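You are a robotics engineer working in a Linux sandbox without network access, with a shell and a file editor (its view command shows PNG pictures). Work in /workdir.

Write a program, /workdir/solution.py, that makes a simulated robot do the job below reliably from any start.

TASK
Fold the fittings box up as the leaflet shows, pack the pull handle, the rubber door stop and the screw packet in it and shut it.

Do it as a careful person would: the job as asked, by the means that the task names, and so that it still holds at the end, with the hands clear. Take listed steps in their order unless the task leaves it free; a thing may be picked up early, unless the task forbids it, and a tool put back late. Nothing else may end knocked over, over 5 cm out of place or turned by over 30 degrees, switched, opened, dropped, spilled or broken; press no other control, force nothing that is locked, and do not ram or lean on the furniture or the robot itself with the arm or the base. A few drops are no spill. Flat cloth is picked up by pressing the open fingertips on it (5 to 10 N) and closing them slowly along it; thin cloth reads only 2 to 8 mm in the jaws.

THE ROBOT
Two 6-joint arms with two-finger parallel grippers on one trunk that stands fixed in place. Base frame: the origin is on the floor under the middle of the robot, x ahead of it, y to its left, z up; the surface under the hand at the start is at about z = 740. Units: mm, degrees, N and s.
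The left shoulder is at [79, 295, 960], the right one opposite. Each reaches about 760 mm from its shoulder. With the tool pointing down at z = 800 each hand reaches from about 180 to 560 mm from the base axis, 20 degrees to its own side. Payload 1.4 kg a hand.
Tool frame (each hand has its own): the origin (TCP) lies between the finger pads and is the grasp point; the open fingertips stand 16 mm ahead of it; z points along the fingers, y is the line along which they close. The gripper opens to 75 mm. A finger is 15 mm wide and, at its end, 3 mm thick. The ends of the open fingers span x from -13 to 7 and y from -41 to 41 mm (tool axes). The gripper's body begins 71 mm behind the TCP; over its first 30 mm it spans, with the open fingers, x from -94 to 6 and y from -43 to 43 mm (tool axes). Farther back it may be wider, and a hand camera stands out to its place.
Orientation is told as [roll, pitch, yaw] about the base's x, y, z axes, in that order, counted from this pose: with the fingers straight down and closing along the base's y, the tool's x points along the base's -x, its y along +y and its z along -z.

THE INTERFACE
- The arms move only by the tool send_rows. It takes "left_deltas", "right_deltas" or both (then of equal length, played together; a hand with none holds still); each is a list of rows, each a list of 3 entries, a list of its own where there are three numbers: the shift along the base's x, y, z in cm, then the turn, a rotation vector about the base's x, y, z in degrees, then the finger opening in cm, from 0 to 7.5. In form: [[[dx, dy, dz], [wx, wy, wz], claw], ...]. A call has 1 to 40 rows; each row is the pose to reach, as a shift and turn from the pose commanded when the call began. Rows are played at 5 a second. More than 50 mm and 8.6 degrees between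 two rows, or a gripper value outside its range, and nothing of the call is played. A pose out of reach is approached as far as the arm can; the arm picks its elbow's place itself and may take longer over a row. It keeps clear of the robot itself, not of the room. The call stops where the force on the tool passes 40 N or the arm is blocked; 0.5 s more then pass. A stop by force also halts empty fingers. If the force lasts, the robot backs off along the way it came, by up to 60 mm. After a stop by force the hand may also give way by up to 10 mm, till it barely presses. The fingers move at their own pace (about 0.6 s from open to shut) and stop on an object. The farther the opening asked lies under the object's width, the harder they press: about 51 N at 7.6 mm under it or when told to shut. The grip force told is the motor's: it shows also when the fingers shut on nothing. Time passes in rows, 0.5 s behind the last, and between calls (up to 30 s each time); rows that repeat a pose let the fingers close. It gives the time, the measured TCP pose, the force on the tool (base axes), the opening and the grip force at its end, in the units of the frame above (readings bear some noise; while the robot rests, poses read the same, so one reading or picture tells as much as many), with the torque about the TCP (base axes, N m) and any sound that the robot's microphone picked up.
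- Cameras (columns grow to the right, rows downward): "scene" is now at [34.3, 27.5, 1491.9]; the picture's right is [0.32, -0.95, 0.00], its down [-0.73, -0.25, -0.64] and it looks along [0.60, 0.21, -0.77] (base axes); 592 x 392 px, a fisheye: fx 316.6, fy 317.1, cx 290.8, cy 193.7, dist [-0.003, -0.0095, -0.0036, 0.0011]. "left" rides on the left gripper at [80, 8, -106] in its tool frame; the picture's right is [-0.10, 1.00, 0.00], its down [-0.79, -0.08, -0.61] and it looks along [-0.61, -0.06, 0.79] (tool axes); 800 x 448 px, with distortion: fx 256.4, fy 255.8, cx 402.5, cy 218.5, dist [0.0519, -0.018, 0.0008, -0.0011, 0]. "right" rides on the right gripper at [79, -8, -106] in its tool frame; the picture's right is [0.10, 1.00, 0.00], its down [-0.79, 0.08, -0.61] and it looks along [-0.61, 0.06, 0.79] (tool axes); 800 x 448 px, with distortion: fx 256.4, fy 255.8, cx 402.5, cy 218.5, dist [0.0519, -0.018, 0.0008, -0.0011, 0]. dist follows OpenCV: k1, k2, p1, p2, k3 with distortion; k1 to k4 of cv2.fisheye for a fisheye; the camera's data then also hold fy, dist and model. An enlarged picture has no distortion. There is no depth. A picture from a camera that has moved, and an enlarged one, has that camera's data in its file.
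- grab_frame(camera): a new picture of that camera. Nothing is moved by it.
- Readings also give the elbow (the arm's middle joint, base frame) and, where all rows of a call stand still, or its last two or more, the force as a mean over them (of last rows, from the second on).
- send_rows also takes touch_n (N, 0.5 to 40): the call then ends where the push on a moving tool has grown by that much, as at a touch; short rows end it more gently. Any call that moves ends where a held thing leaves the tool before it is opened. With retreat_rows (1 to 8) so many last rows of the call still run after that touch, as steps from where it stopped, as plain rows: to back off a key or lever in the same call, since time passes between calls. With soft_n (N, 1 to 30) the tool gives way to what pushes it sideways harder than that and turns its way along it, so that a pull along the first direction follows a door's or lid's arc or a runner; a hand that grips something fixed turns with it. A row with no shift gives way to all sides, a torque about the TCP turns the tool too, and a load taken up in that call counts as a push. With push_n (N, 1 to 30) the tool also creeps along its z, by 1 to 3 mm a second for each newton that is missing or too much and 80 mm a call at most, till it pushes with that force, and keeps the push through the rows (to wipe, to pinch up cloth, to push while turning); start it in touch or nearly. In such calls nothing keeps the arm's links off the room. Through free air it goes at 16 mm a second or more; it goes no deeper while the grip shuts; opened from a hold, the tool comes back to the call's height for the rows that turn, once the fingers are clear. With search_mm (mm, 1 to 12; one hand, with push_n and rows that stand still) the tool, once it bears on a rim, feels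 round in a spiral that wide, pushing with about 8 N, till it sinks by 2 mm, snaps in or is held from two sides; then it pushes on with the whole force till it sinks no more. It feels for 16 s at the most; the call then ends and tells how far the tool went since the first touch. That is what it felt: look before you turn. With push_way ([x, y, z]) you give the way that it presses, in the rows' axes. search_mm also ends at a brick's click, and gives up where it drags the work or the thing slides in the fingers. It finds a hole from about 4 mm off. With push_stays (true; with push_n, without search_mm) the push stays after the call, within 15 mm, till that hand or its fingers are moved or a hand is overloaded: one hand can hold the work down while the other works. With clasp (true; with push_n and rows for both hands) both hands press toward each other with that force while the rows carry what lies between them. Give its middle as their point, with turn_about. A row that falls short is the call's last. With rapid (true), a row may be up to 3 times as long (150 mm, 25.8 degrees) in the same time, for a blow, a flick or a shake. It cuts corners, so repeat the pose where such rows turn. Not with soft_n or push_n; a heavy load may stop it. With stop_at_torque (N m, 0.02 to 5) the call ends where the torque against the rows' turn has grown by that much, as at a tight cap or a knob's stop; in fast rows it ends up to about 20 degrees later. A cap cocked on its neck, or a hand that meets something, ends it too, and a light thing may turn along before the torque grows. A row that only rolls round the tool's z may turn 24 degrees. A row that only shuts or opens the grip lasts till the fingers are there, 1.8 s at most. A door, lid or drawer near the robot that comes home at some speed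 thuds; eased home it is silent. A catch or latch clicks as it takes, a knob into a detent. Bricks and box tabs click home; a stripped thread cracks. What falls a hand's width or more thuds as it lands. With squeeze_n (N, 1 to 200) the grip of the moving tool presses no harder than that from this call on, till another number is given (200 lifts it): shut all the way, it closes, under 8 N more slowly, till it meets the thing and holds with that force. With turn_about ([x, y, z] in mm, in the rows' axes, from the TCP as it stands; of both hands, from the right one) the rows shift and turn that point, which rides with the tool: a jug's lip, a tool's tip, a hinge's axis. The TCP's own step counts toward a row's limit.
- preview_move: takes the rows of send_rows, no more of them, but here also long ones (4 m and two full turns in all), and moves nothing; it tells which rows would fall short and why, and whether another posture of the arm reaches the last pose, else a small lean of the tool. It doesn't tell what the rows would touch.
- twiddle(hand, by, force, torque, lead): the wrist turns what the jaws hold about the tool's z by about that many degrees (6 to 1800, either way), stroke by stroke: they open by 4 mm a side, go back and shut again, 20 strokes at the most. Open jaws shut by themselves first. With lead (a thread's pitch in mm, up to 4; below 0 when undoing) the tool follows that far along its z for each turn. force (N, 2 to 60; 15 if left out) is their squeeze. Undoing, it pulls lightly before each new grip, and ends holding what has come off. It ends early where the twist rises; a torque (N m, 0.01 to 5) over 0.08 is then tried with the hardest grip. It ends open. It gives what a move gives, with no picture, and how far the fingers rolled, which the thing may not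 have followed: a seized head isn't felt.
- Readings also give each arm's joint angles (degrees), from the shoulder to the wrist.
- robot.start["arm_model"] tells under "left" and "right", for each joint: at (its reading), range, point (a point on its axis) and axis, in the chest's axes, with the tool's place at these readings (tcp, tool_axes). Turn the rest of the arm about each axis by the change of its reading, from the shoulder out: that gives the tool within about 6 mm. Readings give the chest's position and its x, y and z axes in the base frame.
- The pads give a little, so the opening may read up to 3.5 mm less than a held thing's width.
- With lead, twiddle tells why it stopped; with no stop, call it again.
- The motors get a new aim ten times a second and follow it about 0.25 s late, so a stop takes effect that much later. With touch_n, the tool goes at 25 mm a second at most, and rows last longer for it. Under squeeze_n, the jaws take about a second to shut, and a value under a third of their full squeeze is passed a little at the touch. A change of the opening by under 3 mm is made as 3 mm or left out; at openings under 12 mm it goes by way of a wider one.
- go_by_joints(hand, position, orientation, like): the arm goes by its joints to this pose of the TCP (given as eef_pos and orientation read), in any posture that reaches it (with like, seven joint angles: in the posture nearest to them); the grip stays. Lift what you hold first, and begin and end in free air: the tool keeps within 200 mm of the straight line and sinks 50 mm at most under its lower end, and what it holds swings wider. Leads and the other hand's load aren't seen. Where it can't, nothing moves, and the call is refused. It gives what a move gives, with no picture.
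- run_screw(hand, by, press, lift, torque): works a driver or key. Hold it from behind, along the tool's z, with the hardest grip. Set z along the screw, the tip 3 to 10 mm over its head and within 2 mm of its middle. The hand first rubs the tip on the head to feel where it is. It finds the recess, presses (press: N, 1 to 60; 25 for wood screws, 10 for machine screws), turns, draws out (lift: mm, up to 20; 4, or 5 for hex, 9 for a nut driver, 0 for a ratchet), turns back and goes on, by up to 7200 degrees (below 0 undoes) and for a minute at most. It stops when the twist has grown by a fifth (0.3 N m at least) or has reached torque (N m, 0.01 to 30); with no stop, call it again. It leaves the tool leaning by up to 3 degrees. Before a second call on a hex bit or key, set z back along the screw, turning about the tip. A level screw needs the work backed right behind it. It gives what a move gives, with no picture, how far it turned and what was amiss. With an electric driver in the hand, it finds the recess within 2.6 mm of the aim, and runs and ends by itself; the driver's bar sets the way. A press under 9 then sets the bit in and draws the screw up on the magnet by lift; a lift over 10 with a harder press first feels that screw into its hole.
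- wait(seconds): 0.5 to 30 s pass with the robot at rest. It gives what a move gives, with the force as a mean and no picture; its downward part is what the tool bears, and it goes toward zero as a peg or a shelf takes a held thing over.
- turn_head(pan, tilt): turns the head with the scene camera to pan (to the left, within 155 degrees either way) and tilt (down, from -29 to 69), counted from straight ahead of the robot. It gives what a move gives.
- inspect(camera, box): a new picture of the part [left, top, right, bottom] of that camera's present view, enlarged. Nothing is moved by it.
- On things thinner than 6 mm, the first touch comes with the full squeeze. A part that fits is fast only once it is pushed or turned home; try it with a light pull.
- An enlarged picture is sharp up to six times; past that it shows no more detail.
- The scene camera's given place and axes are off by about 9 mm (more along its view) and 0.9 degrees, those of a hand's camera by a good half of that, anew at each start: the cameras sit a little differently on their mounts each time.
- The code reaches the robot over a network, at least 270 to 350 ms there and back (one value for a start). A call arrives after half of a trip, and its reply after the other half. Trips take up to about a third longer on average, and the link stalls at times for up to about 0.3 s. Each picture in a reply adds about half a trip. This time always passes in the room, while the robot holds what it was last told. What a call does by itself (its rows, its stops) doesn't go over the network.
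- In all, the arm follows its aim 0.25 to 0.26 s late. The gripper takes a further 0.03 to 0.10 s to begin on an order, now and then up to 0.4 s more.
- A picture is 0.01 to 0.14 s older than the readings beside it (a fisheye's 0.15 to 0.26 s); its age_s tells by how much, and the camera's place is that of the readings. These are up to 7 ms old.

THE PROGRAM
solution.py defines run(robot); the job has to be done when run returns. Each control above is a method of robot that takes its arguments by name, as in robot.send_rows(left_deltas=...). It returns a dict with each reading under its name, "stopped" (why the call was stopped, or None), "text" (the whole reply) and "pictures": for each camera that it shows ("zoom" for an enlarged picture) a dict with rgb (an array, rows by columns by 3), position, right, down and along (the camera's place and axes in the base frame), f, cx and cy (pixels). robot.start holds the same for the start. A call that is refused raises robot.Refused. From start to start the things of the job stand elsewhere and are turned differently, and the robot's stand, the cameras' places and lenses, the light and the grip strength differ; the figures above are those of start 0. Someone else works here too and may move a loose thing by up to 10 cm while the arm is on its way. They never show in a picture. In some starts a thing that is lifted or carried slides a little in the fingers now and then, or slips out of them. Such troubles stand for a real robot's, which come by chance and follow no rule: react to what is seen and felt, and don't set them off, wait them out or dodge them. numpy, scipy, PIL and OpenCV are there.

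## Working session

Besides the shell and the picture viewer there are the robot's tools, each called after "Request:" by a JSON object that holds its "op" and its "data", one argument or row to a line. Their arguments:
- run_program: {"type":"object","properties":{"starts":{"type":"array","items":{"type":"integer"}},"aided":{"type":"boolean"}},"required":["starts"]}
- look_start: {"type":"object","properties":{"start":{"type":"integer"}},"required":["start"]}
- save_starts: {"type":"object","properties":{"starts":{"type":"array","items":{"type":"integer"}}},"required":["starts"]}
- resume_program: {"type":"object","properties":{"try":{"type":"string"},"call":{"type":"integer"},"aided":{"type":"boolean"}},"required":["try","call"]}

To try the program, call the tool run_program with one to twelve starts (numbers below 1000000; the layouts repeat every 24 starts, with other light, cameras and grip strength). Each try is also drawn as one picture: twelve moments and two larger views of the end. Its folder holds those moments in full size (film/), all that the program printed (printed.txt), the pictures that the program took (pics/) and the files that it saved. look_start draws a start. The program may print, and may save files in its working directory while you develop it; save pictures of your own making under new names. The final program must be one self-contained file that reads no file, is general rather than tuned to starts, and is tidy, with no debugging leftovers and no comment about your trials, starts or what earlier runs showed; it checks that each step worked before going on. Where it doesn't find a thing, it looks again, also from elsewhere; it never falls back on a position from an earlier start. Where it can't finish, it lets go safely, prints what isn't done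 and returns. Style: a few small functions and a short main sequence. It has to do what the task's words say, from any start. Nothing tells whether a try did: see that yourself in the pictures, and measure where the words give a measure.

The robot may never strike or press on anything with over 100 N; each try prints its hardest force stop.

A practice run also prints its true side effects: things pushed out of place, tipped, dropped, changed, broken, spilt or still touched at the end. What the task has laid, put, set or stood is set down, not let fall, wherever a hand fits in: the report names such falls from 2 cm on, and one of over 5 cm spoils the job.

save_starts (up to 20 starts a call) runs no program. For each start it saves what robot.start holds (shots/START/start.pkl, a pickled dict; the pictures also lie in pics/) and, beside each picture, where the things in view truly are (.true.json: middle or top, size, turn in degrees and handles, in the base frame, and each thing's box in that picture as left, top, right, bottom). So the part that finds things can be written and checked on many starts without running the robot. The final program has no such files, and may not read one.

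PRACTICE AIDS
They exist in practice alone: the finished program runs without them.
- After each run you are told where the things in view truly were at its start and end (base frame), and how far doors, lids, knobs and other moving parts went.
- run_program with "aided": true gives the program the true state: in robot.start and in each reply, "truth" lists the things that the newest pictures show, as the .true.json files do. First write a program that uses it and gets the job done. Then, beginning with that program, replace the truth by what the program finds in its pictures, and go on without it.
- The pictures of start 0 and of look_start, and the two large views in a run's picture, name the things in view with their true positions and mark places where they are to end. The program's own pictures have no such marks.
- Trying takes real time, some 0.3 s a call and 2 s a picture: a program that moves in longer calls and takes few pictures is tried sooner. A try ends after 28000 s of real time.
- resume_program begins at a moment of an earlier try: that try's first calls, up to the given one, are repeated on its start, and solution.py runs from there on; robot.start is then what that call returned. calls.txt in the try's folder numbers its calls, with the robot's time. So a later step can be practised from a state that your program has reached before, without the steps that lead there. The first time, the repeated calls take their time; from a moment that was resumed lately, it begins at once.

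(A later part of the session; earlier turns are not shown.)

Request:
{"op": "run_program", "data": {
  "starts": [329,330,331,332,333,334,335,336,337,338,339,340]
}}

```text
start 329: the program ran to its end; ended at 1094 s after 376 calls; force stops 0; side effects: none; picture: runs/130_start329/film.png
truly, at the start (base frame, mm): fittings box middle [441.0, -1.0, 741.0], turned 2.0 degrees; pull handle middle [502.0, 387.0, 750.0], turned -7.0 degrees; fittings box inside top [441.0, 1.0, 743.0], turned 2.0 degrees; rubber door stop middle [602.0, 300.0, 750.0], turned -16.0 degrees; screw packet middle [683.0, -268.0, 750.0], turned 134.0 degrees; hanger screw middle [470.0, 553.0, 762.0], turned 0.0 degrees; hanger screw middle [470.0, 578.0, 762.0], turned 0.0 degrees; hanger screw middle [470.0, 603.0, 762.0], turned 0.0 degrees; hanger screw middle [470.0, 628.0, 762.0], turned 0.0 degrees; screw block middle [470.0, 590.0, 750.0], turned -90.0 degrees; hub cap middle [400.0, 705.0, 745.0], turned 0.0 degrees; fittings box left front ear middle [320.0, -109.0, 741.0], turned to -0.0 degrees (shut 90.0, open 0.0); fittings box left side middle [315.0, -6.0, 741.0], turned to 0.0 degrees (shut 90.0, open 0.0); electric cross screwdriver middle [584.0, 570.0, 899.0], turned -90.0 degrees; way bar (green end pushed in: it drives in; red: o middle [579.0, 570.0, 848.0], slid to 5.0 (shut -5.0, open 5.0); hub cap middle [400.0, 760.0, 745.0], turned 0.0 degrees
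truly, at the end (base frame, mm): fittings box middle [392.0, -106.0, 741.0], turned -3.0 degrees; rubber door stop middle [329.0, -107.0, 753.0], turned -49.0 degrees; screw block middle [470.0, 590.0, 750.0], turned -90.0 degrees; electric cross screwdriver middle [584.0, 570.0, 899.0], turned -90.0 degrees; way bar (green end pushed in: it drives in; red: o middle [579.0, 570.0, 848.0], slid to 5.0 (shut -5.0, open 5.0); fittings box wall top middle [389.0, -179.0, 791.0], turned to 87.6 degrees (shut 90.0, open 0.0); fittings box front wall middle [389.0, -182.0, 766.0], turned to 89.4 degrees (shut 90.0, open 0.0); fittings box inner wall middle [389.0, -175.0, 767.0], turned to 91.6 degrees (shut 90.0, open 0.0); electric cross screwdriver shaft middle [585.0, 570.0, 795.0], turned to -0.0 degrees (shut 0.0, open 360.0); fittings box lid flap middle [389.0, -172.0, 765.0], turned to 88.0 degrees (shut 90.0, open 0.0); tool block middle [585.0, 570.0, 775.0], turned -90.0 degrees
truly, parts that move: fittings box left front ear turns from 90 (shut) to 0 (open) degrees: -0 at the start, -6.8 to 140.1 on the way, 89.6 at the end; fittings box left side turns from 90 (shut) to 0 (open) degrees: 0 at the start, 0 to 137.9 on the way, 89.4 at the end; way bar (green end pushed in: it drives in; red: o slides from -5 (shut) to 5 (open) mm: 5 at the start, 5 to 5 on the way, 5 at the end; fittings box lid flap turns from 90 (shut) to 0 (open) degrees: 0 at the start, 0 to 115.5 on the way, 88 at the end; fittings box left lid wing turns from 90 (shut) to 0 (open) degrees: 0 at the start, 0 to 169.4 on the way, 90.6 at the end; fittings box lid turns from 90 (shut) to 0 (open) degrees: 0 at the start, -0.1 to 92.2 on the way, 92.2 at the end; fittings box left back ear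 turns from 90 (shut) to 0 (open) degrees: 0 at the start, -6.8 to 163.7 on the way, 89.8 at the end; fittings box inner wall turns from 90 (shut) to 0 (open) degrees: -0 at the start, -0 to 109 on the way, 91.6 at the end

start 330: the program ran to its end; ended at 1013 s after 349 calls; force stops 0; side effects: none; picture: runs/130_start330/film.png
truly, at the start (base frame, mm): fittings box middle [418.0, 125.0, 741.0], turned 176.0 degrees; pull handle middle [531.0, 391.0, 750.0], turned -100.0 degrees; fittings box inside top [417.0, 123.0, 743.0], turned 176.0 degrees; rubber door stop middle [724.0, 457.0, 750.0], turned -167.0 degrees; screw packet middle [626.0, -102.0, 750.0], turned 10.0 degrees; fittings box right back ear middle [285.0, 33.0, 741.0], turned to 0.0 degrees (shut 90.0, open 0.0); fittings box right lid wing middle [288.0, -67.0, 741.0], turned to 0.0 degrees (shut 90.0, open 0.0); fittings box inner wall middle [428.0, 281.0, 741.0], turned to -0.0 degrees (shut 90.0, open 0.0); fittings box wall top middle [427.0, 253.0, 741.0], turned to -0.0 degrees (shut 90.0, open 0.0); fittings box right front ear middle [299.0, 236.0, 741.0], turned to -0.0 degrees (shut 90.0, open 0.0); fittings box front wall middle [425.0, 226.0, 741.0], turned to -0.0 degrees (shut 90.0, open 0.0); fittings box right side middle [292.0, 133.0, 741.0], turned to 0.0 degrees (shut 90.0, open 0.0); fittings box back wall middle [410.0, 24.0, 741.0], turned to -0.0 degrees (shut 90.0, open 0.0); fittings box lid middle [404.0, -72.0, 741.0], turned to 0.0 degrees (shut 90.0, open 0.0); fittings box lid flap middle [397.0, -163.0, 741.0], turned to 0.0 degrees (shut 90.0, open 0.0); fittings box left front ear middle [550.0, 218.0, 741.0], turned to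 -0.0 degrees (shut 90.0, open 0.0)
truly, at the end (base frame, mm): fittings box middle [413.0, 98.0, 741.0], turned -180.0 degrees; rubber door stop middle [348.0, 118.0, 753.0], turned 164.0 degrees; screw packet middle [426.0, 108.0, 753.0], turned 1.0 degrees; hanger screw middle [420.0, 553.0, 762.0], turned 0.0 degrees; hanger screw middle [420.0, 578.0, 762.0], turned 0.0 degrees; electric cross screwdriver middle [534.0, 570.0, 899.0], turned -90.0 degrees; hanger screw middle [420.0, 603.0, 762.0], turned 0.0 degrees; screw block middle [420.0, 590.0, 750.0], turned -90.0 degrees; hanger screw middle [420.0, 628.0, 762.0], turned 0.0 degrees; way bar (green end pushed in: it drives in; red: o middle [529.0, 570.0, 848.0], slid to 5.0 (shut -5.0, open 5.0); electric cross screwdriver shaft middle [535.0, 570.0, 795.0], turned to -0.0 degrees (shut 0.0, open 360.0); tool block middle [535.0, 570.0, 775.0], turned -90.0 degrees; fittings box wall top middle [413.0, 171.0, 791.0], turned to 88.5 degrees (shut 90.0, open 0.0); fittings box front wall middle [413.0, 174.0, 766.0], turned to 89.4 degrees (shut 90.0, open 0.0); fittings box inner wall middle [413.0, 167.0, 767.0], turned to 90.6 degrees (shut 90.0, open 0.0); fittings box lid flap middle [413.0, 164.0, 764.0], turned to 87.5 degrees (shut 90.0, open 0.0)
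truly, parts that move: fittings box right back ear turns from 90 (shut) to 0 (open) degrees: 0 at the start, -6.6 to 164.4 on the way, 89.6 at the end; fittings box right lid wing turns from 90 (shut) to 0 (open) degrees: 0 at the start, 0 to 170.9 on the way, 88.9 at the end; fittings box inner wall turns from 90 (shut) to 0 (open) degrees: -0 at the start, -0 to 106.7 on the way, 90.6 at the end; fittings box wall top turns from 90 (shut) to 0 (open) degrees: -0 at the start, -0.1 to 97.7 on the way, 88.5 at the end; fittings box right front ear turns from 90 (shut) to 0 (open) degrees: -0 at the start, -6.6 to 140.2 on the way, 89.6 at the end; fittings box front wall turns from 90 (shut) to 0 (open) degrees: -0 at the start, -0.1 to 90.5 on the way, 89.4 at the end; fittings box right side turns from 90 (shut) to 0 (open) degrees: 0 at the start, 0 to 138.1 on the way, 89.5 at the end; fittings box back wall turns from 90 (shut) to 0 (open) degrees: -0 at the start, -0 to 90.5 on the way, 90.1 at the end

start 331: the program ran to its end; ended at 1141 s after 383 calls; force stops 0; side effects: none; picture: runs/130_start331/film.png
truly, at the start (base frame, mm): fittings box middle [281.0, -123.0, 741.0], turned -18.0 degrees; pull handle middle [494.0, 272.0, 750.0], turned 106.0 degrees; fittings box inside top [282.0, -121.0, 743.0], turned -18.0 degrees; rubber door stop middle [229.0, 383.0, 750.0], turned -173.0 degrees; screw packet middle [450.0, -324.0, 750.0], turned 160.0 degrees; fittings box lid middle [342.0, 65.0, 741.0], turned to 0.0 degrees (shut 90.0, open 0.0); fittings box right side middle [401.0, -162.0, 741.0], turned to 0.0 degrees (shut 90.0, open 0.0); fittings box lid flap middle [370.0, 152.0, 741.0], turned to 0.0 degrees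 (shut 90.0, open 0.0); fittings box right front ear middle [370.0, -259.0, 741.0], turned to -0.0 degrees (shut 90.0, open 0.0); fittings box left lid wing middle [232.0, 103.0, 741.0], turned to 0.0 degrees (shut 90.0, open 0.0); fittings box front wall middle [250.0, -219.0, 741.0], turned to -0.0 degrees (shut 90.0, open 0.0); fittings box wall top middle [242.0, -246.0, 741.0], turned to -0.0 degrees (shut 90.0, open 0.0); fittings box inner wall middle [233.0, -272.0, 741.0], turned to -0.0 degrees (shut 90.0, open 0.0); fittings box back wall middle [312.0, -26.0, 741.0], turned to -0.0 degrees (shut 90.0, open 0.0); fittings box right back ear middle [432.0, -66.0, 741.0], turned to 0.0 degrees (shut 90.0, open 0.0); fittings box right lid wing middle [453.0, 32.0, 741.0], turned to 0.0 degrees (shut 90.0, open 0.0)
truly, at the end (base frame, mm): fittings box middle [389.0, -98.0, 741.0], turned -6.0 degrees; pull handle middle [388.0, -53.0, 753.0], turned 174.0 degrees; fittings box inside top [389.0, -96.0, 743.0], turned -6.0 degrees; rubber door stop middle [328.0, -101.0, 753.0], turned -117.0 degrees; screw packet middle [479.0, -435.0, 750.0], turned 175.0 degrees; electric cross screwdriver middle [434.0, 520.0, 899.0], turned -90.0 degrees; way bar (green end pushed in: it drives in; red: o middle [429.0, 520.0, 848.0], slid to 5.0 (shut -5.0, open 5.0); screw block middle [320.0, 540.0, 750.0], turned -90.0 degrees; electric cross screwdriver shaft middle [435.0, 520.0, 795.0], turned to -0.0 degrees (shut 0.0, open 360.0); tool block middle [435.0, 520.0, 775.0], turned -90.0 degrees; hub cap middle [250.0, 655.0, 745.0], turned 0.0 degrees; hub cap middle [250.0, 710.0, 745.0], turned 0.0 degrees; fittings box lid flap middle [411.0, 126.0, 884.0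], turned to 49.0 degrees (shut 90.0, open 0.0); fittings box wall top middle [381.0, -171.0, 791.0], turned to 87.6 degrees (shut 90.0, open 0.0); fittings box front wall middle [381.0, -174.0, 766.0], turned to 89.4 degrees (shut 90.0, open 0.0); fittings box inner wall middle [382.0, -167.0, 767.0], turned to 91.5 degrees (shut 90.0, open 0.0)
truly, parts that move: fittings box lid turns from 90 (shut) to 0 (open) degrees: 0 at the start, -0.4 to 12.4 on the way, 0.2 at the end; fittings box right side turns from 90 (shut) to 0 (open) degrees: 0 at the start, 0 to 137.3 on the way, 89.1 at the end; fittings box lid flap turns from 90 (shut) to 0 (open) degrees: 0 at the start, 0 to 95.4 on the way, 49 at the end; fittings box right front ear turns from 90 (shut) to 0 (open) degrees: -0 at the start, -5.8 to 138.5 on the way, 89.6 at the end; fittings box left lid wing turns from 90 (shut) to 0 (open) degrees: 0 at the start, 0 to 170.9 on the way, 88.9 at the end; fittings box front wall turns from 90 (shut) to 0 (open) degrees: -0 at the start, -0.1 to 90.6 on the way, 89.4 at the end; fittings box wall top turns from 90 (shut) to 0 (open) degrees: -0 at the start, -0.1 to 96 on the way, 87.6 at the end; fittings box inner wall turns from 90 (shut) to 0 (open) degrees: -0 at the start, -0 to 111.1 on the way, 91.5 at the end
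Not done from 'pack' on: the screw packet was not found

start 332: the program ran to its end; ended at 1068 s after 369 calls; force stops 0; side effects: none; picture: runs/130_start332/film.png
truly, at the start (base frame, mm): fittings box middle [395.0, 34.0, 741.0], turned -7.0 degrees; pull handle middle [637.0, 175.0, 750.0], turned 119.0 degrees; fittings box inside top [395.0, 35.0, 743.0], turned -7.0 degrees; rubber door stop middle [595.0, 321.0, 750.0], turned 71.0 degrees; screw packet middle [636.0, -31.0, 750.0], turned 104.0 degrees; fittings box left lid wing middle [306.0, 247.0, 741.0], turned to 0.0 degrees (shut 90.0, open 0.0); fittings box left back ear middle [283.0, 150.0, 741.0], turned to 0.0 degrees (shut 90.0, open 0.0); fittings box lid middle [420.0, 229.0, 741.0], turned to 0.0 degrees (shut 90.0, open 0.0); fittings box lid flap middle [432.0, 320.0, 741.0], turned to 0.0 degrees (shut 90.0, open 0.0); fittings box back wall middle [408.0, 134.0, 741.0], turned to -0.0 degrees (shut 90.0, open 0.0); fittings box left side middle [269.0, 50.0, 741.0], turned to 0.0 degrees (shut 90.0, open 0.0); fittings box right lid wing middle [535.0, 217.0, 741.0], turned to 0.0 degrees (shut 90.0, open 0.0); fittings box right back ear middle [532.0, 117.0, 741.0], turned to 0.0 degrees (shut 90.0, open 0.0); fittings box left front ear middle [256.0, -52.0, 741.0], turned to -0.0 degrees (shut 90.0, open 0.0); fittings box right side middle [520.0, 17.0, 741.0], turned to 0.0 degrees (shut 90.0, open 0.0); fittings box inner wall middle [374.0, -122.0, 741.0], turned to -0.0 degrees (shut 90.0, open 0.0)
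truly, at the end (base frame, mm): fittings box middle [397.0, -91.0, 741.0], turned -2.0 degrees; rubber door stop middle [336.0, -95.0, 753.0], turned 68.0 degrees; electric cross screwdriver middle [534.0, 620.0, 899.0], turned -90.0 degrees; screw block middle [420.0, 640.0, 750.0], turned -90.0 degrees; fittings box wall top middle [395.0, -165.0, 791.0], turned to 88.1 degrees (shut 90.0, open 0.0); fittings box front wall middle [395.0, -168.0, 766.0], turned to 89.4 degrees (shut 90.0, open 0.0); tool block middle [535.0, 620.0, 775.0], turned -90.0 degrees; fittings box inner wall middle [395.0, -161.0, 767.0], turned to 91.1 degrees (shut 90.0, open 0.0); fittings box lid flap middle [395.0, -158.0, 765.0], turned to 87.9 degrees (shut 90.0, open 0.0)
truly, parts that move: fittings box left lid wing turns from 90 (shut) to 0 (open) degrees: 0 at the start, 0 to 171.4 on the way, 92.2 at the end; fittings box left back ear turns from 90 (shut) to 0 (open) degrees: 0 at the start, -7.1 to 163.2 on the way, 89.6 at the end; fittings box lid turns from 90 (shut) to 0 (open) degrees: 0 at the start, -0.1 to 92.3 on the way, 92.3 at the end; fittings box lid flap turns from 90 (shut) to 0 (open) degrees: 0 at the start, 0 to 112 on the way, 87.9 at the end; fittings box back wall turns from 90 (shut) to 0 (open) degrees: -0 at the start, -0 to 90.5 on the way, 90 at the end; fittings box left side turns from 90 (shut) to 0 (open) degrees: 0 at the start, 0 to 138.2 on the way, 89.4 at the end; fittings box right lid wing turns from 90 (shut) to 0 (open) degrees: 0 at the start, 0 to 172 on the way, 91.2 at the end; fittings box right back ear turns from 90 (shut) to 0 (open) degrees: 0 at the start, -4.2 to 163.5 on the way, 89.6 at the end

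start 333: the program ran to its end; ended at 996 s after 343 calls; force stops 1, the hardest at 40 N; side effects: none; picture: runs/130_start333/film.png
truly, at the start (base frame, mm): fittings box middle [351.0, 10.0, 741.0], turned -163.0 degrees; pull handle middle [398.0, 366.0, 750.0], turned -40.0 degrees; fittings box inside top [351.0, 9.0, 743.0], turned -163.0 degrees; rubber door stop middle [573.0, 356.0, 750.0], turned 89.0 degrees; screw packet middle [567.0, -317.0, 750.0], turned -9.0 degrees; fittings box back wall middle [380.0, -87.0, 741.0], turned to -0.0 degrees (shut 90.0, open 0.0); fittings box inner wall middle [306.0, 160.0, 741.0], turned to -0.0 degrees (shut 90.0, open 0.0); fittings box right back ear middle [259.0, -122.0, 741.0], turned to 0.0 degrees (shut 90.0, open 0.0); fittings box wall top middle [314.0, 134.0, 741.0], turned to -0.0 degrees (shut 90.0, open 0.0); fittings box right side middle [230.0, -26.0, 741.0], turned to 0.0 degrees (shut 90.0, open 0.0); fittings box front wall middle [322.0, 107.0, 741.0], turned to -0.0 degrees (shut 90.0, open 0.0); fittings box lid middle [408.0, -179.0, 741.0], turned to 0.0 degrees (shut 90.0, open 0.0); fittings box right lid wing middle [298.0, -215.0, 741.0], turned to 0.0 degrees (shut 90.0, open 0.0); fittings box left front ear middle [442.0, 145.0, 741.0], turned to -0.0 degrees (shut 90.0, open 0.0); fittings box left back ear middle [501.0, -50.0, 741.0], turned to 0.0 degrees (shut 90.0, open 0.0); fittings box right front ear middle [201.0, 72.0, 741.0], turned to -0.0 degrees (shut 90.0, open 0.0)
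truly, at the end (base frame, mm): fittings box middle [389.0, 94.0, 741.0], turned -177.0 degrees; rubber door stop middle [327.0, 110.0, 753.0], turned 90.0 degrees; electric cross screwdriver middle [434.0, 520.0, 899.0], turned -90.0 degrees; screw block middle [320.0, 540.0, 750.0], turned -90.0 degrees; hub cap middle [250.0, 655.0, 745.0], turned 0.0 degrees; tool block middle [435.0, 520.0, 775.0], turned -90.0 degrees; hub cap middle [250.0, 710.0, 745.0], turned 0.0 degrees; nylon wheel middle [250.0, 780.0, 745.0], turned -90.0 degrees; fittings box wall top middle [385.0, 168.0, 791.0], turned to 87.7 degrees (shut 90.0, open 0.0); fittings box front wall middle [385.0, 171.0, 766.0], turned to 89.4 degrees (shut 90.0, open 0.0); fittings box inner wall middle [386.0, 164.0, 767.0], turned to 91.5 degrees (shut 90.0, open 0.0); fittings box lid flap middle [386.0, 159.0, 764.0], turned to 84.6 degrees (shut 90.0, open 0.0)
truly, parts that move: fittings box back wall turns from 90 (shut) to 0 (open) degrees: -0 at the start, -0 to 90.5 on the way, 87.6 at the end; fittings box inner wall turns from 90 (shut) to 0 (open) degrees: -0 at the start, -0.1 to 105.4 on the way, 91.5 at the end; fittings box right back ear turns from 90 (shut) to 0 (open) degrees: 0 at the start, -4.4 to 163.7 on the way, 89.5 at the end; fittings box wall top turns from 90 (shut) to 0 (open) degrees: -0 at the start, -0 to 97.2 on the way, 87.7 at the end; fittings box right side turns from 90 (shut) to 0 (open) degrees: 0 at the start, 0 to 137.1 on the way, 89.7 at the end; fittings box front wall turns from 90 (shut) to 0 (open) degrees: -0 at the start, -0.1 to 90.6 on the way, 89.4 at the end; fittings box lid turns from 90 (shut) to 0 (open) degrees: 0 at the start, -0.1 to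 95.1 on the way, 95.1 at the end; fittings box right lid wing turns from 90 (shut) to 0 (open) degrees: 0 at the start, 0 to 171 on the way, 89.1 at the end

start 334: the program ran to its end; ended at 992 s after 341 calls; force stops 0; side effects: none; picture: runs/130_start334/film.png
truly, at the start (base frame, mm): fittings box middle [349.0, -89.0, 741.0], turned 0.0 degrees; pull handle middle [471.0, 269.0, 750.0], turned -55.0 degrees; fittings box inside top [349.0, -87.0, 743.0], turned 0.0 degrees; rubber door stop middle [320.0, 283.0, 750.0], turned 121.0 degrees; screw packet middle [300.0, -382.0, 750.0], turned 68.0 degrees; fittings box front wall middle [350.0, -190.0, 741.0], turned to -0.0 degrees (shut 90.0, open 0.0); fittings box wall top middle [350.0, -218.0, 741.0], turned to -0.0 degrees (shut 90.0, open 0.0); fittings box inner wall middle [350.0, -246.0, 741.0], turned to -0.0 degrees (shut 90.0, open 0.0); fittings box right front ear middle [476.0, -191.0, 741.0], turned to -0.0 degrees (shut 90.0, open 0.0); fittings box right side middle [475.0, -88.0, 741.0], turned to 0.0 degrees (shut 90.0, open 0.0); fittings box lid middle [348.0, 108.0, 741.0], turned to 0.0 degrees (shut 90.0, open 0.0); fittings box lid flap middle [347.0, 200.0, 741.0], turned to 0.0 degrees (shut 90.0, open 0.0); fittings box left front ear middle [224.0, -192.0, 741.0], turned to -0.0 degrees (shut 90.0, open 0.0); fittings box left lid wing middle [232.0, 111.0, 741.0], turned to 0.0 degrees (shut 90.0, open 0.0); fittings box left side middle [223.0, -90.0, 741.0], turned to 0.0 degrees (shut 90.0, open 0.0); fittings box back wall middle [349.0, 12.0, 741.0], turned to -0.0 degrees (shut 90.0, open 0.0)
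truly, at the end (base frame, mm): fittings box middle [405.0, -101.0, 741.0], turned -2.0 degrees; rubber door stop middle [345.0, -107.0, 753.0], turned 119.0 degrees; electric cross screwdriver middle [434.0, 470.0, 899.0], turned -90.0 degrees; way bar (green end pushed in: it drives in; red: o middle [429.0, 470.0, 848.0], slid to 5.0 (shut -5.0, open 5.0); hanger screw middle [320.0, 478.0, 762.0], turned 0.0 degrees; hanger screw middle [320.0, 453.0, 762.0], turned 0.0 degrees; hanger screw middle [320.0, 503.0, 762.0], turned 0.0 degrees; hanger screw middle [320.0, 528.0, 762.0], turned 0.0 degrees; screw block middle [320.0, 490.0, 750.0], turned -90.0 degrees; electric cross screwdriver shaft middle [435.0, 470.0, 795.0], turned to -0.0 degrees (shut 0.0, open 360.0); tool block middle [435.0, 470.0, 775.0], turned -90.0 degrees; hub cap middle [250.0, 660.0, 745.0], turned 0.0 degrees; nylon wheel middle [250.0, 730.0, 745.0], turned -90.0 degrees; fittings box wall top middle [402.0, -175.0, 791.0], turned to 87.9 degrees (shut 90.0, open 0.0); fittings box front wall middle [402.0, -178.0, 766.0], turned to 89.4 degrees (shut 90.0, open 0.0); fittings box inner wall middle [402.0, -171.0, 767.0], turned to 91.3 degrees (shut 90.0, open 0.0)
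truly, parts that move: fittings box front wall turns from 90 (shut) to 0 (open) degrees: -0 at the start, -0.1 to 90.5 on the way, 89.4 at the end; fittings box wall top turns from 90 (shut) to 0 (open) degrees: -0 at the start, -0.3 to 97.8 on the way, 87.9 at the end; fittings box inner wall turns from 90 (shut) to 0 (open) degrees: -0 at the start, -0 to 108.2 on the way, 91.3 at the end; fittings box right front ear turns from 90 (shut) to 0 (open) degrees: -0 at the start, -1.2 to 138 on the way, 89.6 at the end; fittings box right side turns from 90 (shut) to 0 (open) degrees: 0 at the start, 0 to 134.7 on the way, 89.5 at the end; fittings box lid turns from 90 (shut) to 0 (open) degrees: 0 at the start, 0 to 92.7 on the way, 92.7 at the end; fittings box lid flap turns from 90 (shut) to 0 (open) degrees: 0 at the start, 0 to 110.7 on the way, 87.5 at the end; fittings box left front ear turns from 90 (shut) to 0 (open) degrees: -0 at the start, -10.4 to 140.4 on the way, 89.6 at the end

start 335: the program ran to its end; ended at 1073 s after 367 calls; force stops 0; side effects: none; picture: runs/130_start335/film.png
truly, at the start (base frame, mm): fittings box middle [360.0, 29.0, 741.0], turned -26.0 degrees; pull handle middle [337.0, 464.0, 750.0], turned 37.0 degrees; fittings box inside top [360.0, 30.0, 743.0], turned -26.0 degrees; rubber door stop middle [631.0, 340.0, 750.0], turned -157.0 degrees; screw packet middle [528.0, -202.0, 750.0], turned 106.0 degrees; fittings box left lid wing middle [343.0, 259.0, 741.0], turned to 0.0 degrees (shut 90.0, open 0.0); fittings box front wall middle [315.0, -62.0, 741.0], turned to -0.0 degrees (shut 90.0, open 0.0); fittings box wall top middle [303.0, -88.0, 741.0], turned to -0.0 degrees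 (shut 90.0, open 0.0); fittings box inner wall middle [291.0, -112.0, 741.0], turned to -0.0 degrees (shut 90.0, open 0.0); fittings box left front ear middle [201.0, -8.0, 741.0], turned to -0.0 degrees (shut 90.0, open 0.0); fittings box left back ear middle [290.0, 174.0, 741.0], turned to 0.0 degrees (shut 90.0, open 0.0); fittings box left side middle [246.0, 84.0, 741.0], turned to 0.0 degrees (shut 90.0, open 0.0); fittings box lid middle [446.0, 206.0, 741.0], turned to 0.0 degrees (shut 90.0, open 0.0); fittings box back wall middle [404.0, 120.0, 741.0], turned to -0.0 degrees (shut 90.0, open 0.0); fittings box right front ear middle [428.0, -119.0, 741.0], turned to -0.0 degrees (shut 90.0, open 0.0); fittings box lid flap middle [486.0, 288.0, 741.0], turned to 0.0 degrees (shut 90.0, open 0.0)
truly, at the end (base frame, mm): fittings box middle [400.0, -87.0, 741.0], turned -2.0 degrees; rubber door stop middle [338.0, -94.0, 753.0], turned -174.0 degrees; electric cross screwdriver middle [484.0, 570.0, 899.0], turned -90.0 degrees; way bar (green end pushed in: it drives in; red: o middle [479.0, 570.0, 848.0], slid to 5.0 (shut -5.0, open 5.0); screw block middle [370.0, 590.0, 750.0], turned -90.0 degrees; electric cross screwdriver shaft middle [485.0, 570.0, 795.0], turned to -0.0 degrees (shut 0.0, open 360.0); tool block middle [485.0, 570.0, 775.0], turned -90.0 degrees; hub cap middle [300.0, 760.0, 745.0], turned 0.0 degrees; fittings box wall top middle [397.0, -160.0, 791.0], turned to 88.4 degrees (shut 90.0, open 0.0); fittings box front wall middle [397.0, -164.0, 766.0], turned to 89.4 degrees (shut 90.0, open 0.0); fittings box inner wall middle [398.0, -157.0, 767.0], turned to 90.8 degrees (shut 90.0, open 0.0); fittings box lid flap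 middle [398.0, -153.0, 764.0], turned to 87.7 degrees (shut 90.0, open 0.0)
truly, parts that move: fittings box left lid wing turns from 90 (shut) to 0 (open) degrees: 0 at the start, 0 to 171.7 on the way, 91.5 at the end; fittings box front wall turns from 90 (shut) to 0 (open) degrees: -0 at the start, -0.1 to 92.3 on the way, 89.4 at the end; fittings box wall top turns from 90 (shut) to 0 (open) degrees: -0 at the start, -0 to 88.5 on the way, 88.4 at the end; fittings box inner wall turns from 90 (shut) to 0 (open) degrees: -0 at the start, -0.1 to 110.6 on the way, 90.8 at the end; fittings box left front ear turns from 90 (shut) to 0 (open) degrees: -0 at the start, -7.1 to 140.4 on the way, 89.6 at the end; fittings box left back ear turns from 90 (shut) to 0 (open) degrees: 0 at the start, -7.1 to 164.8 on the way, 89.7 at the end; fittings box left side turns from 90 (shut) to 0 (open) degrees: 0 at the start, 0 to 138 on the way, 89.5 at the end; fittings box lid turns from 90 (shut) to 0 (open) degrees: 0 at the start, 0 to 92.5 on the way, 92.5 at the end

start 336: the program ran to its end; ended at 1080 s after 381 calls; force stops 0; side effects: none; picture: runs/130_start336/film.png
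truly, at the start (base frame, mm): fittings box middle [345.0, -37.0, 741.0], turned 20.0 degrees; pull handle middle [533.0, 265.0, 750.0], turned -34.0 degrees; fittings box inside top [344.0, -36.0, 743.0], turned 20.0 degrees; rubber door stop middle [571.0, 407.0, 750.0], turned -9.0 degrees; screw packet middle [680.0, -237.0, 750.0], turned -61.0 degrees; fittings box front wall middle [380.0, -132.0, 741.0], turned to -0.0 degrees (shut 90.0, open 0.0); fittings box left side middle [226.0, -81.0, 741.0], turned to 0.0 degrees (shut 90.0, open 0.0); fittings box wall top middle [389.0, -159.0, 741.0], turned to -0.0 degrees (shut 90.0, open 0.0); fittings box left front ear middle [262.0, -177.0, 741.0], turned to -0.0 degrees (shut 90.0, open 0.0); fittings box inner wall middle [399.0, -184.0, 741.0], turned to -0.0 degrees (shut 90.0, open 0.0); fittings box back wall middle [310.0, 58.0, 741.0], turned to -0.0 degrees (shut 90.0, open 0.0); fittings box lid middle [277.0, 148.0, 741.0], turned to -0.0 degrees (shut 90.0, open 0.0); fittings box left back ear middle [192.0, 14.0, 741.0], turned to 0.0 degrees (shut 90.0, open 0.0); fittings box right side middle [463.0, 6.0, 741.0], turned to 0.0 degrees (shut 90.0, open 0.0); fittings box right front ear middle [498.0, -90.0, 741.0], turned to -0.0 degrees (shut 90.0, open 0.0); fittings box right lid wing middle [384.0, 191.0, 741.0], turned to 0.0 degrees (shut 90.0, open 0.0)
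truly, at the end (base frame, mm): fittings box middle [394.0, -97.0, 741.0], turned 2.0 degrees; rubber door stop middle [330.0, -107.0, 753.0], turned -22.0 degrees; electric cross screwdriver middle [484.0, 520.0, 899.0], turned -90.0 degrees; screw block middle [370.0, 540.0, 750.0], turned -90.0 degrees; way bar (green end pushed in: it drives in; red: o middle [479.0, 520.0, 848.0], slid to 5.0 (shut -5.0, open 5.0); electric cross screwdriver shaft middle [485.0, 520.0, 795.0], turned to -0.0 degrees (shut 0.0, open 360.0); tool block middle [485.0, 520.0, 775.0], turned -90.0 degrees; fittings box wall top middle [397.0, -170.0, 791.0], turned to 87.8 degrees (shut 90.0, open 0.0); nylon wheel middle [300.0, 780.0, 745.0], turned -90.0 degrees; fittings box front wall middle [397.0, -174.0, 766.0], turned to 89.4 degrees (shut 90.0, open 0.0); fittings box inner wall middle [396.0, -167.0, 767.0], turned to 91.4 degrees (shut 90.0, open 0.0); fittings box lid flap middle [396.0, -163.0, 764.0], turned to 87.5 degrees (shut 90.0, open 0.0); fittings box left side middle [293.0, -100.0, 766.0], turned to 89.5 degrees (shut 90.0, open 0.0); fittings box left lid wing middle [297.0, -97.0, 768.0], turned to 89.1 degrees (shut 90.0, open 0.0)
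truly, parts that move: fittings box front wall turns from 90 (shut) to 0 (open) degrees: -0 at the start, -0.1 to 90.5 on the way, 89.4 at the end; fittings box left side turns from 90 (shut) to 0 (open) degrees: 0 at the start, 0 to 139.8 on the way, 89.5 at the end; fittings box wall top turns from 90 (shut) to 0 (open) degrees: -0 at the start, -0.2 to 97.1 on the way, 87.8 at the end; fittings box left front ear turns from 90 (shut) to 0 (open) degrees: -0 at the start, -10.4 to 139.3 on the way, 89.6 at the end; fittings box inner wall turns from 90 (shut) to 0 (open) degrees: -0 at the start, -0 to 110.5 on the way, 91.4 at the end; fittings box back wall turns from 90 (shut) to 0 (open) degrees: -0 at the start, -0 to 90.5 on the way, 90 at the end; fittings box lid turns from 90 (shut) to 0 (open) degrees: -0 at the start, -0.1 to 92.7 on the way, 92.7 at the end; fittings box left back ear turns from 90 (shut) to 0 (open) degrees: 0 at the start, -10.3 to 163.6 on the way, 89.6 at the end

start 337: the program ran to its end; ended at 1072 s after 372 calls; force stops 1, the hardest at 48 N; side effects: none; picture: runs/130_start337/film.png
truly, at the start (base frame, mm): fittings box middle [489.0, -105.0, 741.0], turned 2.0 degrees; pull handle middle [587.0, 306.0, 750.0], turned -35.0 degrees; fittings box inside top [489.0, -104.0, 743.0], turned 2.0 degrees; rubber door stop middle [446.0, 262.0, 750.0], turned -62.0 degrees; screw packet middle [679.0, -95.0, 750.0], turned 38.0 degrees; hub cap middle [400.0, 605.0, 745.0], turned 0.0 degrees; hanger screw middle [470.0, 528.0, 762.0], turned 0.0 degrees; hanger screw middle [470.0, 503.0, 762.0], turned 0.0 degrees; fittings box left side middle [363.0, -110.0, 741.0], turned to 0.0 degrees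 (shut 90.0, open 0.0); hanger screw middle [470.0, 478.0, 762.0], turned 0.0 degrees; hub cap middle [400.0, 660.0, 745.0], turned 0.0 degrees; hanger screw middle [470.0, 453.0, 762.0], turned 0.0 degrees; screw block middle [470.0, 490.0, 750.0], turned -90.0 degrees; fittings box left back ear middle [360.0, -9.0, 741.0], turned to 0.0 degrees (shut 90.0, open 0.0); fittings box left front ear middle [367.0, -212.0, 741.0], turned to -0.0 degrees (shut 90.0, open 0.0); electric cross screwdriver middle [584.0, 470.0, 899.0], turned -90.0 degrees
truly, at the end (base frame, mm): fittings box middle [391.0, -101.0, 741.0], turned -2.0 degrees; rubber door stop middle [333.0, -107.0, 753.0], turned -33.0 degrees; hanger screw middle [470.0, 478.0, 762.0], turned 0.0 degrees; hanger screw middle [470.0, 453.0, 762.0], turned 0.0 degrees; hanger screw middle [470.0, 503.0, 762.0], turned 0.0 degrees; screw block middle [470.0, 490.0, 750.0], turned -90.0 degrees; electric cross screwdriver middle [584.0, 470.0, 899.0], turned -90.0 degrees; way bar (green end pushed in: it drives in; red: o middle [579.0, 470.0, 848.0], slid to 5.0 (shut -5.0, open 5.0); fittings box wall top middle [388.0, -174.0, 791.0], turned to 87.6 degrees (shut 90.0, open 0.0); nylon wheel middle [400.0, 730.0, 745.0], turned -90.0 degrees; fittings box front wall middle [388.0, -178.0, 766.0], turned to 89.4 degrees (shut 90.0, open 0.0); electric cross screwdriver shaft middle [585.0, 470.0, 795.0], turned to -0.0 degrees (shut 0.0, open 360.0); fittings box inner wall middle [388.0, -171.0, 767.0], turned to 91.5 degrees (shut 90.0, open 0.0); fittings box lid flap middle [388.0, -167.0, 764.0], turned to 87.5 degrees (shut 90.0, open 0.0); tool block middle [585.0, 470.0, 775.0], turned -90.0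 degrees
truly, parts that move: fittings box left side turns from 90 (shut) to 0 (open) degrees: 0 at the start, 0 to 136.8 on the way, 89.5 at the end; fittings box left back ear turns from 90 (shut) to 0 (open) degrees: 0 at the start, -3.8 to 165 on the way, 89.6 at the end; fittings box left front ear turns from 90 (shut) to 0 (open) degrees: -0 at the start, -3.8 to 139 on the way, 89.6 at the end; way bar (green end pushed in: it drives in; red: o slides from -5 (shut) to 5 (open) mm: 5 at the start, 5 to 5 on the way, 5 at the end; fittings box left lid wing turns from 90 (shut) to 0 (open) degrees: 0 at the start, 0 to 168.3 on the way, 88.6 at the end; fittings box inner wall turns from 90 (shut) to 0 (open) degrees: -0 at the start, -0 to 109.4 on the way, 91.5 at the end; fittings box wall top turns from 90 (shut) to 0 (open) degrees: -0 at the start, -0.2 to 97.4 on the way, 87.6 at the end; fittings box lid flap turns from 90 (shut) to 0 (open) degrees: 0 at the start, 0 to 112.5 on the way, 87.5 at the end

start 338: the program ran to its end; ended at 1091 s after 379 calls; force stops 0; side effects: none; picture: runs/130_start338/film.png
truly, at the start (base frame, mm): fittings box middle [345.0, 123.0, 741.0], turned 153.0 degrees; pull handle middle [246.0, 372.0, 750.0], turned 102.0 degrees; fittings box inside top [344.0, 121.0, 743.0], turned 153.0 degrees; rubber door stop middle [517.0, 322.0, 750.0], turned 25.0 degrees; screw packet middle [452.0, -214.0, 750.0], turned -142.0 degrees; fittings box back wall middle [298.0, 33.0, 741.0], turned to -0.0 degrees (shut 90.0, open 0.0); fittings box lid middle [254.0, -52.0, 741.0], turned to 0.0 degrees (shut 90.0, open 0.0); fittings box right back ear middle [186.0, 91.0, 741.0], turned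 to 0.0 degrees (shut 90.0, open 0.0); fittings box right lid wing middle [150.0, -2.0, 741.0], turned to 0.0 degrees (shut 90.0, open 0.0); fittings box left back ear middle [410.0, -24.0, 741.0], turned to 0.0 degrees (shut 90.0, open 0.0); fittings box left lid wing middle [356.0, -108.0, 741.0], turned to 0.0 degrees (shut 90.0, open 0.0); fittings box lid flap middle [212.0, -134.0, 741.0], turned to 0.0 degrees (shut 90.0, open 0.0); fittings box right side middle [232.0, 181.0, 741.0], turned to 0.0 degrees (shut 90.0, open 0.0); fittings box right front ear middle [279.0, 272.0, 741.0], turned to -0.0 degrees (shut 90.0, open 0.0); fittings box front wall middle [391.0, 213.0, 741.0], turned to -0.0 degrees (shut 90.0, open 0.0); fittings box wall top middle [404.0, 238.0, 741.0], turned to -0.0 degrees (shut 90.0, open 0.0)
truly, at the end (base frame, mm): fittings box middle [382.0, 87.0, 741.0], turned -179.0 degrees; rubber door stop middle [320.0, 107.0, 753.0], turned 25.0 degrees; electric cross screwdriver middle [434.0, 570.0, 899.0], turned -90.0 degrees; screw block middle [320.0, 590.0, 750.0], turned -90.0 degrees; tool block middle [435.0, 570.0, 775.0], turned -90.0 degrees; hub cap middle [250.0, 705.0, 745.0], turned 0.0 degrees; fittings box wall top middle [381.0, 160.0, 791.0], turned to 88.0 degrees (shut 90.0, open 0.0); fittings box front wall middle [381.0, 164.0, 766.0], turned to 89.4 degrees (shut 90.0, open 0.0); fittings box inner wall middle [381.0, 156.0, 767.0], turned to 91.1 degrees (shut 90.0, open 0.0); fittings box lid flap middle [381.0, 153.0, 764.0], turned to 87.8 degrees (shut 90.0, open 0.0)
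truly, parts that move: fittings box back wall turns from 90 (shut) to 0 (open) degrees: -0 at the start, -0 to 90.5 on the way, 90.3 at the end; fittings box lid turns from 90 (shut) to 0 (open) degrees: 0 at the start, -0.1 to 92.4 on the way, 92.4 at the end; fittings box right back ear turns from 90 (shut) to 0 (open) degrees: 0 at the start, -8.7 to 164.3 on the way, 89.8 at the end; fittings box right lid wing turns from 90 (shut) to 0 (open) degrees: 0 at the start, 0 to 166.4 on the way, 89.1 at the end; fittings box left back ear turns from 90 (shut) to 0 (open) degrees: 0 at the start, -3.6 to 164.8 on the way, 89.9 at the end; fittings box left lid wing turns from 90 (shut) to 0 (open) degrees: 0 at the start, -1.2 to 166.4 on the way, 87.9 at the end; fittings box lid flap turns from 90 (shut) to 0 (open) degrees: 0 at the start, 0 to 112.4 on the way, 87.8 at the end; fittings box right side turns from 90 (shut) to 0 (open) degrees: 0 at the start, 0 to 138.9 on the way, 89.5 at the end

start 339: the program ran to its end; ended at 1085 s after 371 calls; force stops 0; side effects: none; picture: runs/130_start339/film.png
truly, at the start (base frame, mm): fittings box middle [422.0, -105.0, 741.0], turned -169.0 degrees; pull handle middle [515.0, 173.0, 750.0], turned -90.0 degrees; fittings box inside top [422.0, -107.0, 743.0], turned -169.0 degrees; rubber door stop middle [348.0, 220.0, 750.0], turned -158.0 degrees; fittings box right back ear middle [318.0, -228.0, 741.0], turned to 0.0 degrees (shut 90.0, open 0.0); fittings box right side middle [298.0, -130.0, 741.0], turned to 0.0 degrees (shut 90.0, open 0.0); fittings box back wall middle [442.0, -204.0, 741.0], turned to -0.0 degrees (shut 90.0, open 0.0); fittings box right lid wing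 middle [348.0, -324.0, 741.0], turned to 0.0 degrees (shut 90.0, open 0.0); fittings box lid middle [461.0, -298.0, 741.0], turned to 0.0 degrees (shut 90.0, open 0.0); fittings box right front ear middle [278.0, -29.0, 741.0], turned to -0.0 degrees (shut 90.0, open 0.0); fittings box inner wall middle [391.0, 49.0, 741.0], turned to 0.0 degrees (shut 90.0, open 0.0); fittings box front wall middle [402.0, -6.0, 741.0], turned to -0.0 degrees (shut 90.0, open 0.0); fittings box wall top middle [396.0, 22.0, 741.0], turned to -0.0 degrees (shut 90.0, open 0.0); fittings box left back ear middle [565.0, -179.0, 741.0], turned to 0.0 degrees (shut 90.0, open 0.0); fittings box lid flap middle [479.0, -388.0, 741.0], turned to 0.0 degrees (shut 90.0, open 0.0); fittings box left side middle [545.0, -80.0, 741.0], turned to 0.0 degrees (shut 90.0, open 0.0)
truly, at the end (base frame, mm): fittings box middle [391.0, 90.0, 741.0], turned -177.0 degrees; pull handle middle [388.0, 52.0, 753.0], turned 3.0 degrees; rubber door stop middle [332.0, 103.0, 753.0], turned -140.0 degrees; screw packet middle [415.0, 102.0, 753.0], turned 3.0 degrees; hub cap middle [400.0, 605.0, 745.0], turned 0.0 degrees; hanger screw middle [470.0, 478.0, 762.0], turned 0.0 degrees; hanger screw middle [470.0, 453.0, 762.0], turned 0.0 degrees; hanger screw middle [470.0, 503.0, 762.0], turned 0.0 degrees; hanger screw middle [470.0, 528.0, 762.0], turned 0.0 degrees; screw block middle [470.0, 490.0, 750.0], turned -90.0 degrees; hub cap middle [400.0, 660.0, 745.0], turned 0.0 degrees; electric cross screwdriver middle [584.0, 470.0, 899.0], turned -90.0 degrees; way bar (green end pushed in: it drives in; red: o middle [579.0, 470.0, 848.0], slid to 5.0 (shut -5.0, open 5.0); fittings box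 wall top middle [388.0, 163.0, 791.0], turned to 87.1 degrees (shut 90.0, open 0.0); fittings box front wall middle [388.0, 167.0, 766.0], turned to 89.4 degrees (shut 90.0, open 0.0); fittings box inner wall middle [388.0, 160.0, 767.0], turned to 92.0 degrees (shut 90.0, open 0.0)
truly, parts that move: fittings box right back ear turns from 90 (shut) to 0 (open) degrees: 0 at the start, -5.1 to 163.2 on the way, 90 at the end; fittings box right side turns from 90 (shut) to 0 (open) degrees: 0 at the start, 0 to 137.4 on the way, 89.5 at the end; fittings box back wall turns from 90 (shut) to 0 (open) degrees: -0 at the start, -0 to 90.6 on the way, 90.5 at the end; fittings box right lid wing turns from 90 (shut) to 0 (open) degrees: 0 at the start, 0 to 168.4 on the way, 89.9 at the end; fittings box lid turns from 90 (shut) to 0 (open) degrees: 0 at the start, 0 to 92.5 on the way, 92.5 at the end; fittings box right front ear turns from 90 (shut) to 0 (open) degrees: -0 at the start, -5.1 to 140.8 on the way, 89.6 at the end; fittings box inner wall turns from 90 (shut) to 0 (open) degrees: 0 at the start, 0 to 110.4 on the way, 92 at the end; fittings box front wall turns from 90 (shut) to 0 (open) degrees: -0 at the start, -0.1 to 91.4 on the way, 89.4 at the end

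start 340: the program ran to its end; ended at 1011 s after 355 calls; force stops 0; side effects: none; picture: runs/130_start340/film.png
truly, at the start (base frame, mm): fittings box middle [369.0, 29.0, 741.0], turned 156.0 degrees; pull handle middle [519.0, 348.0, 750.0], turned -47.0 degrees; fittings box inside top [368.0, 28.0, 743.0], turned 156.0 degrees; rubber door stop middle [329.0, 322.0, 750.0], turned -165.0 degrees; screw packet middle [448.0, -376.0, 750.0], turned -45.0 degrees; fittings box right front ear middle [296.0, 174.0, 741.0], turned to -0.0 degrees (shut 90.0, open 0.0); fittings box back wall middle [327.0, -63.0, 741.0], turned to -0.0 degrees (shut 90.0, open 0.0); fittings box lid middle [288.0, -151.0, 741.0], turned to 0.0 degrees (shut 90.0, open 0.0); fittings box right side middle [254.0, 81.0, 741.0], turned to 0.0 degrees (shut 90.0, open 0.0); fittings box front wall middle [410.0, 121.0, 741.0], turned to -0.0 degrees (shut 90.0, open 0.0); fittings box left back ear middle [442.0, -114.0, 741.0], turned to 0.0 degrees (shut 90.0, open 0.0); fittings box wall top middle [422.0, 147.0, 741.0], turned to -0.0 degrees (shut 90.0, open 0.0); fittings box right back ear middle [213.0, -11.0, 741.0], turned to 0.0 degrees (shut 90.0, open 0.0); fittings box left lid wing middle [392.0, -201.0, 741.0], turned to 0.0 degrees (shut 90.0, open 0.0); fittings box right lid wing middle [181.0, -106.0, 741.0], turned to 0.0 degrees (shut 90.0, open 0.0); fittings box inner wall middle [433.0, 172.0, 741.0], turned to -0.0 degrees (shut 90.0, open 0.0)
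truly, at the end (base frame, mm): fittings box middle [390.0, 84.0, 741.0], turned 179.0 degrees; pull handle middle [382.0, 48.0, 753.0], turned -2.0 degrees; rubber door stop middle [330.0, 104.0, 753.0], turned -164.0 degrees; hanger screw middle [370.0, 478.0, 762.0], turned 0.0 degrees; hanger screw middle [370.0, 453.0, 762.0], turned 0.0 degrees; electric cross screwdriver middle [484.0, 470.0, 899.0], turned -90.0 degrees; hanger screw middle [370.0, 503.0, 762.0], turned 0.0 degrees; hanger screw middle [370.0, 528.0, 762.0], turned 0.0 degrees; screw block middle [370.0, 490.0, 750.0], turned -90.0 degrees; hub cap middle [300.0, 605.0, 745.0], turned 0.0 degrees; way bar (green end pushed in: it drives in; red: o middle [479.0, 470.0, 848.0], slid to 5.0 (shut -5.0, open 5.0); tool block middle [485.0, 470.0, 775.0], turned -90.0 degrees; nylon wheel middle [300.0, 730.0, 745.0], turned -90.0 degrees; fittings box wall top middle [391.0, 157.0, 791.0], turned to 87.8 degrees (shut 90.0, open 0.0); fittings box front wall middle [391.0, 161.0, 766.0], turned to 89.4 degrees (shut 90.0, open 0.0); fittings box inner wall middle [391.0, 154.0, 767.0], turned to 91.4 degrees (shut 90.0, open 0.0)
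truly, parts that move: fittings box right front ear turns from 90 (shut) to 0 (open) degrees: -0 at the start, -7.7 to 140.2 on the way, 89.6 at the end; fittings box back wall turns from 90 (shut) to 0 (open) degrees: -0 at the start, -0 to 90.5 on the way, 90.3 at the end; fittings box lid turns from 90 (shut) to 0 (open) degrees: 0 at the start, -0.1 to 92.3 on the way, 92.3 at the end; fittings box right side turns from 90 (shut) to 0 (open) degrees: 0 at the start, 0 to 138.3 on the way, 89.5 at the end; fittings box front wall turns from 90 (shut) to 0 (open) degrees: -0 at the start, -0.1 to 90.5 on the way, 89.4 at the end; fittings box left back ear turns from 90 (shut) to 0 (open) degrees: 0 at the start, -9 to 164.6 on the way, 90 at the end; fittings box wall top turns from 90 (shut) to 0 (open) degrees: -0 at the start, -0.1 to 97.4 on the way, 87.8 at the end; fittings box right back ear turns from 90 (shut) to 0 (open) degrees: 0 at the start, -7.6 to 162.9 on the way, 89.8 at the end
```

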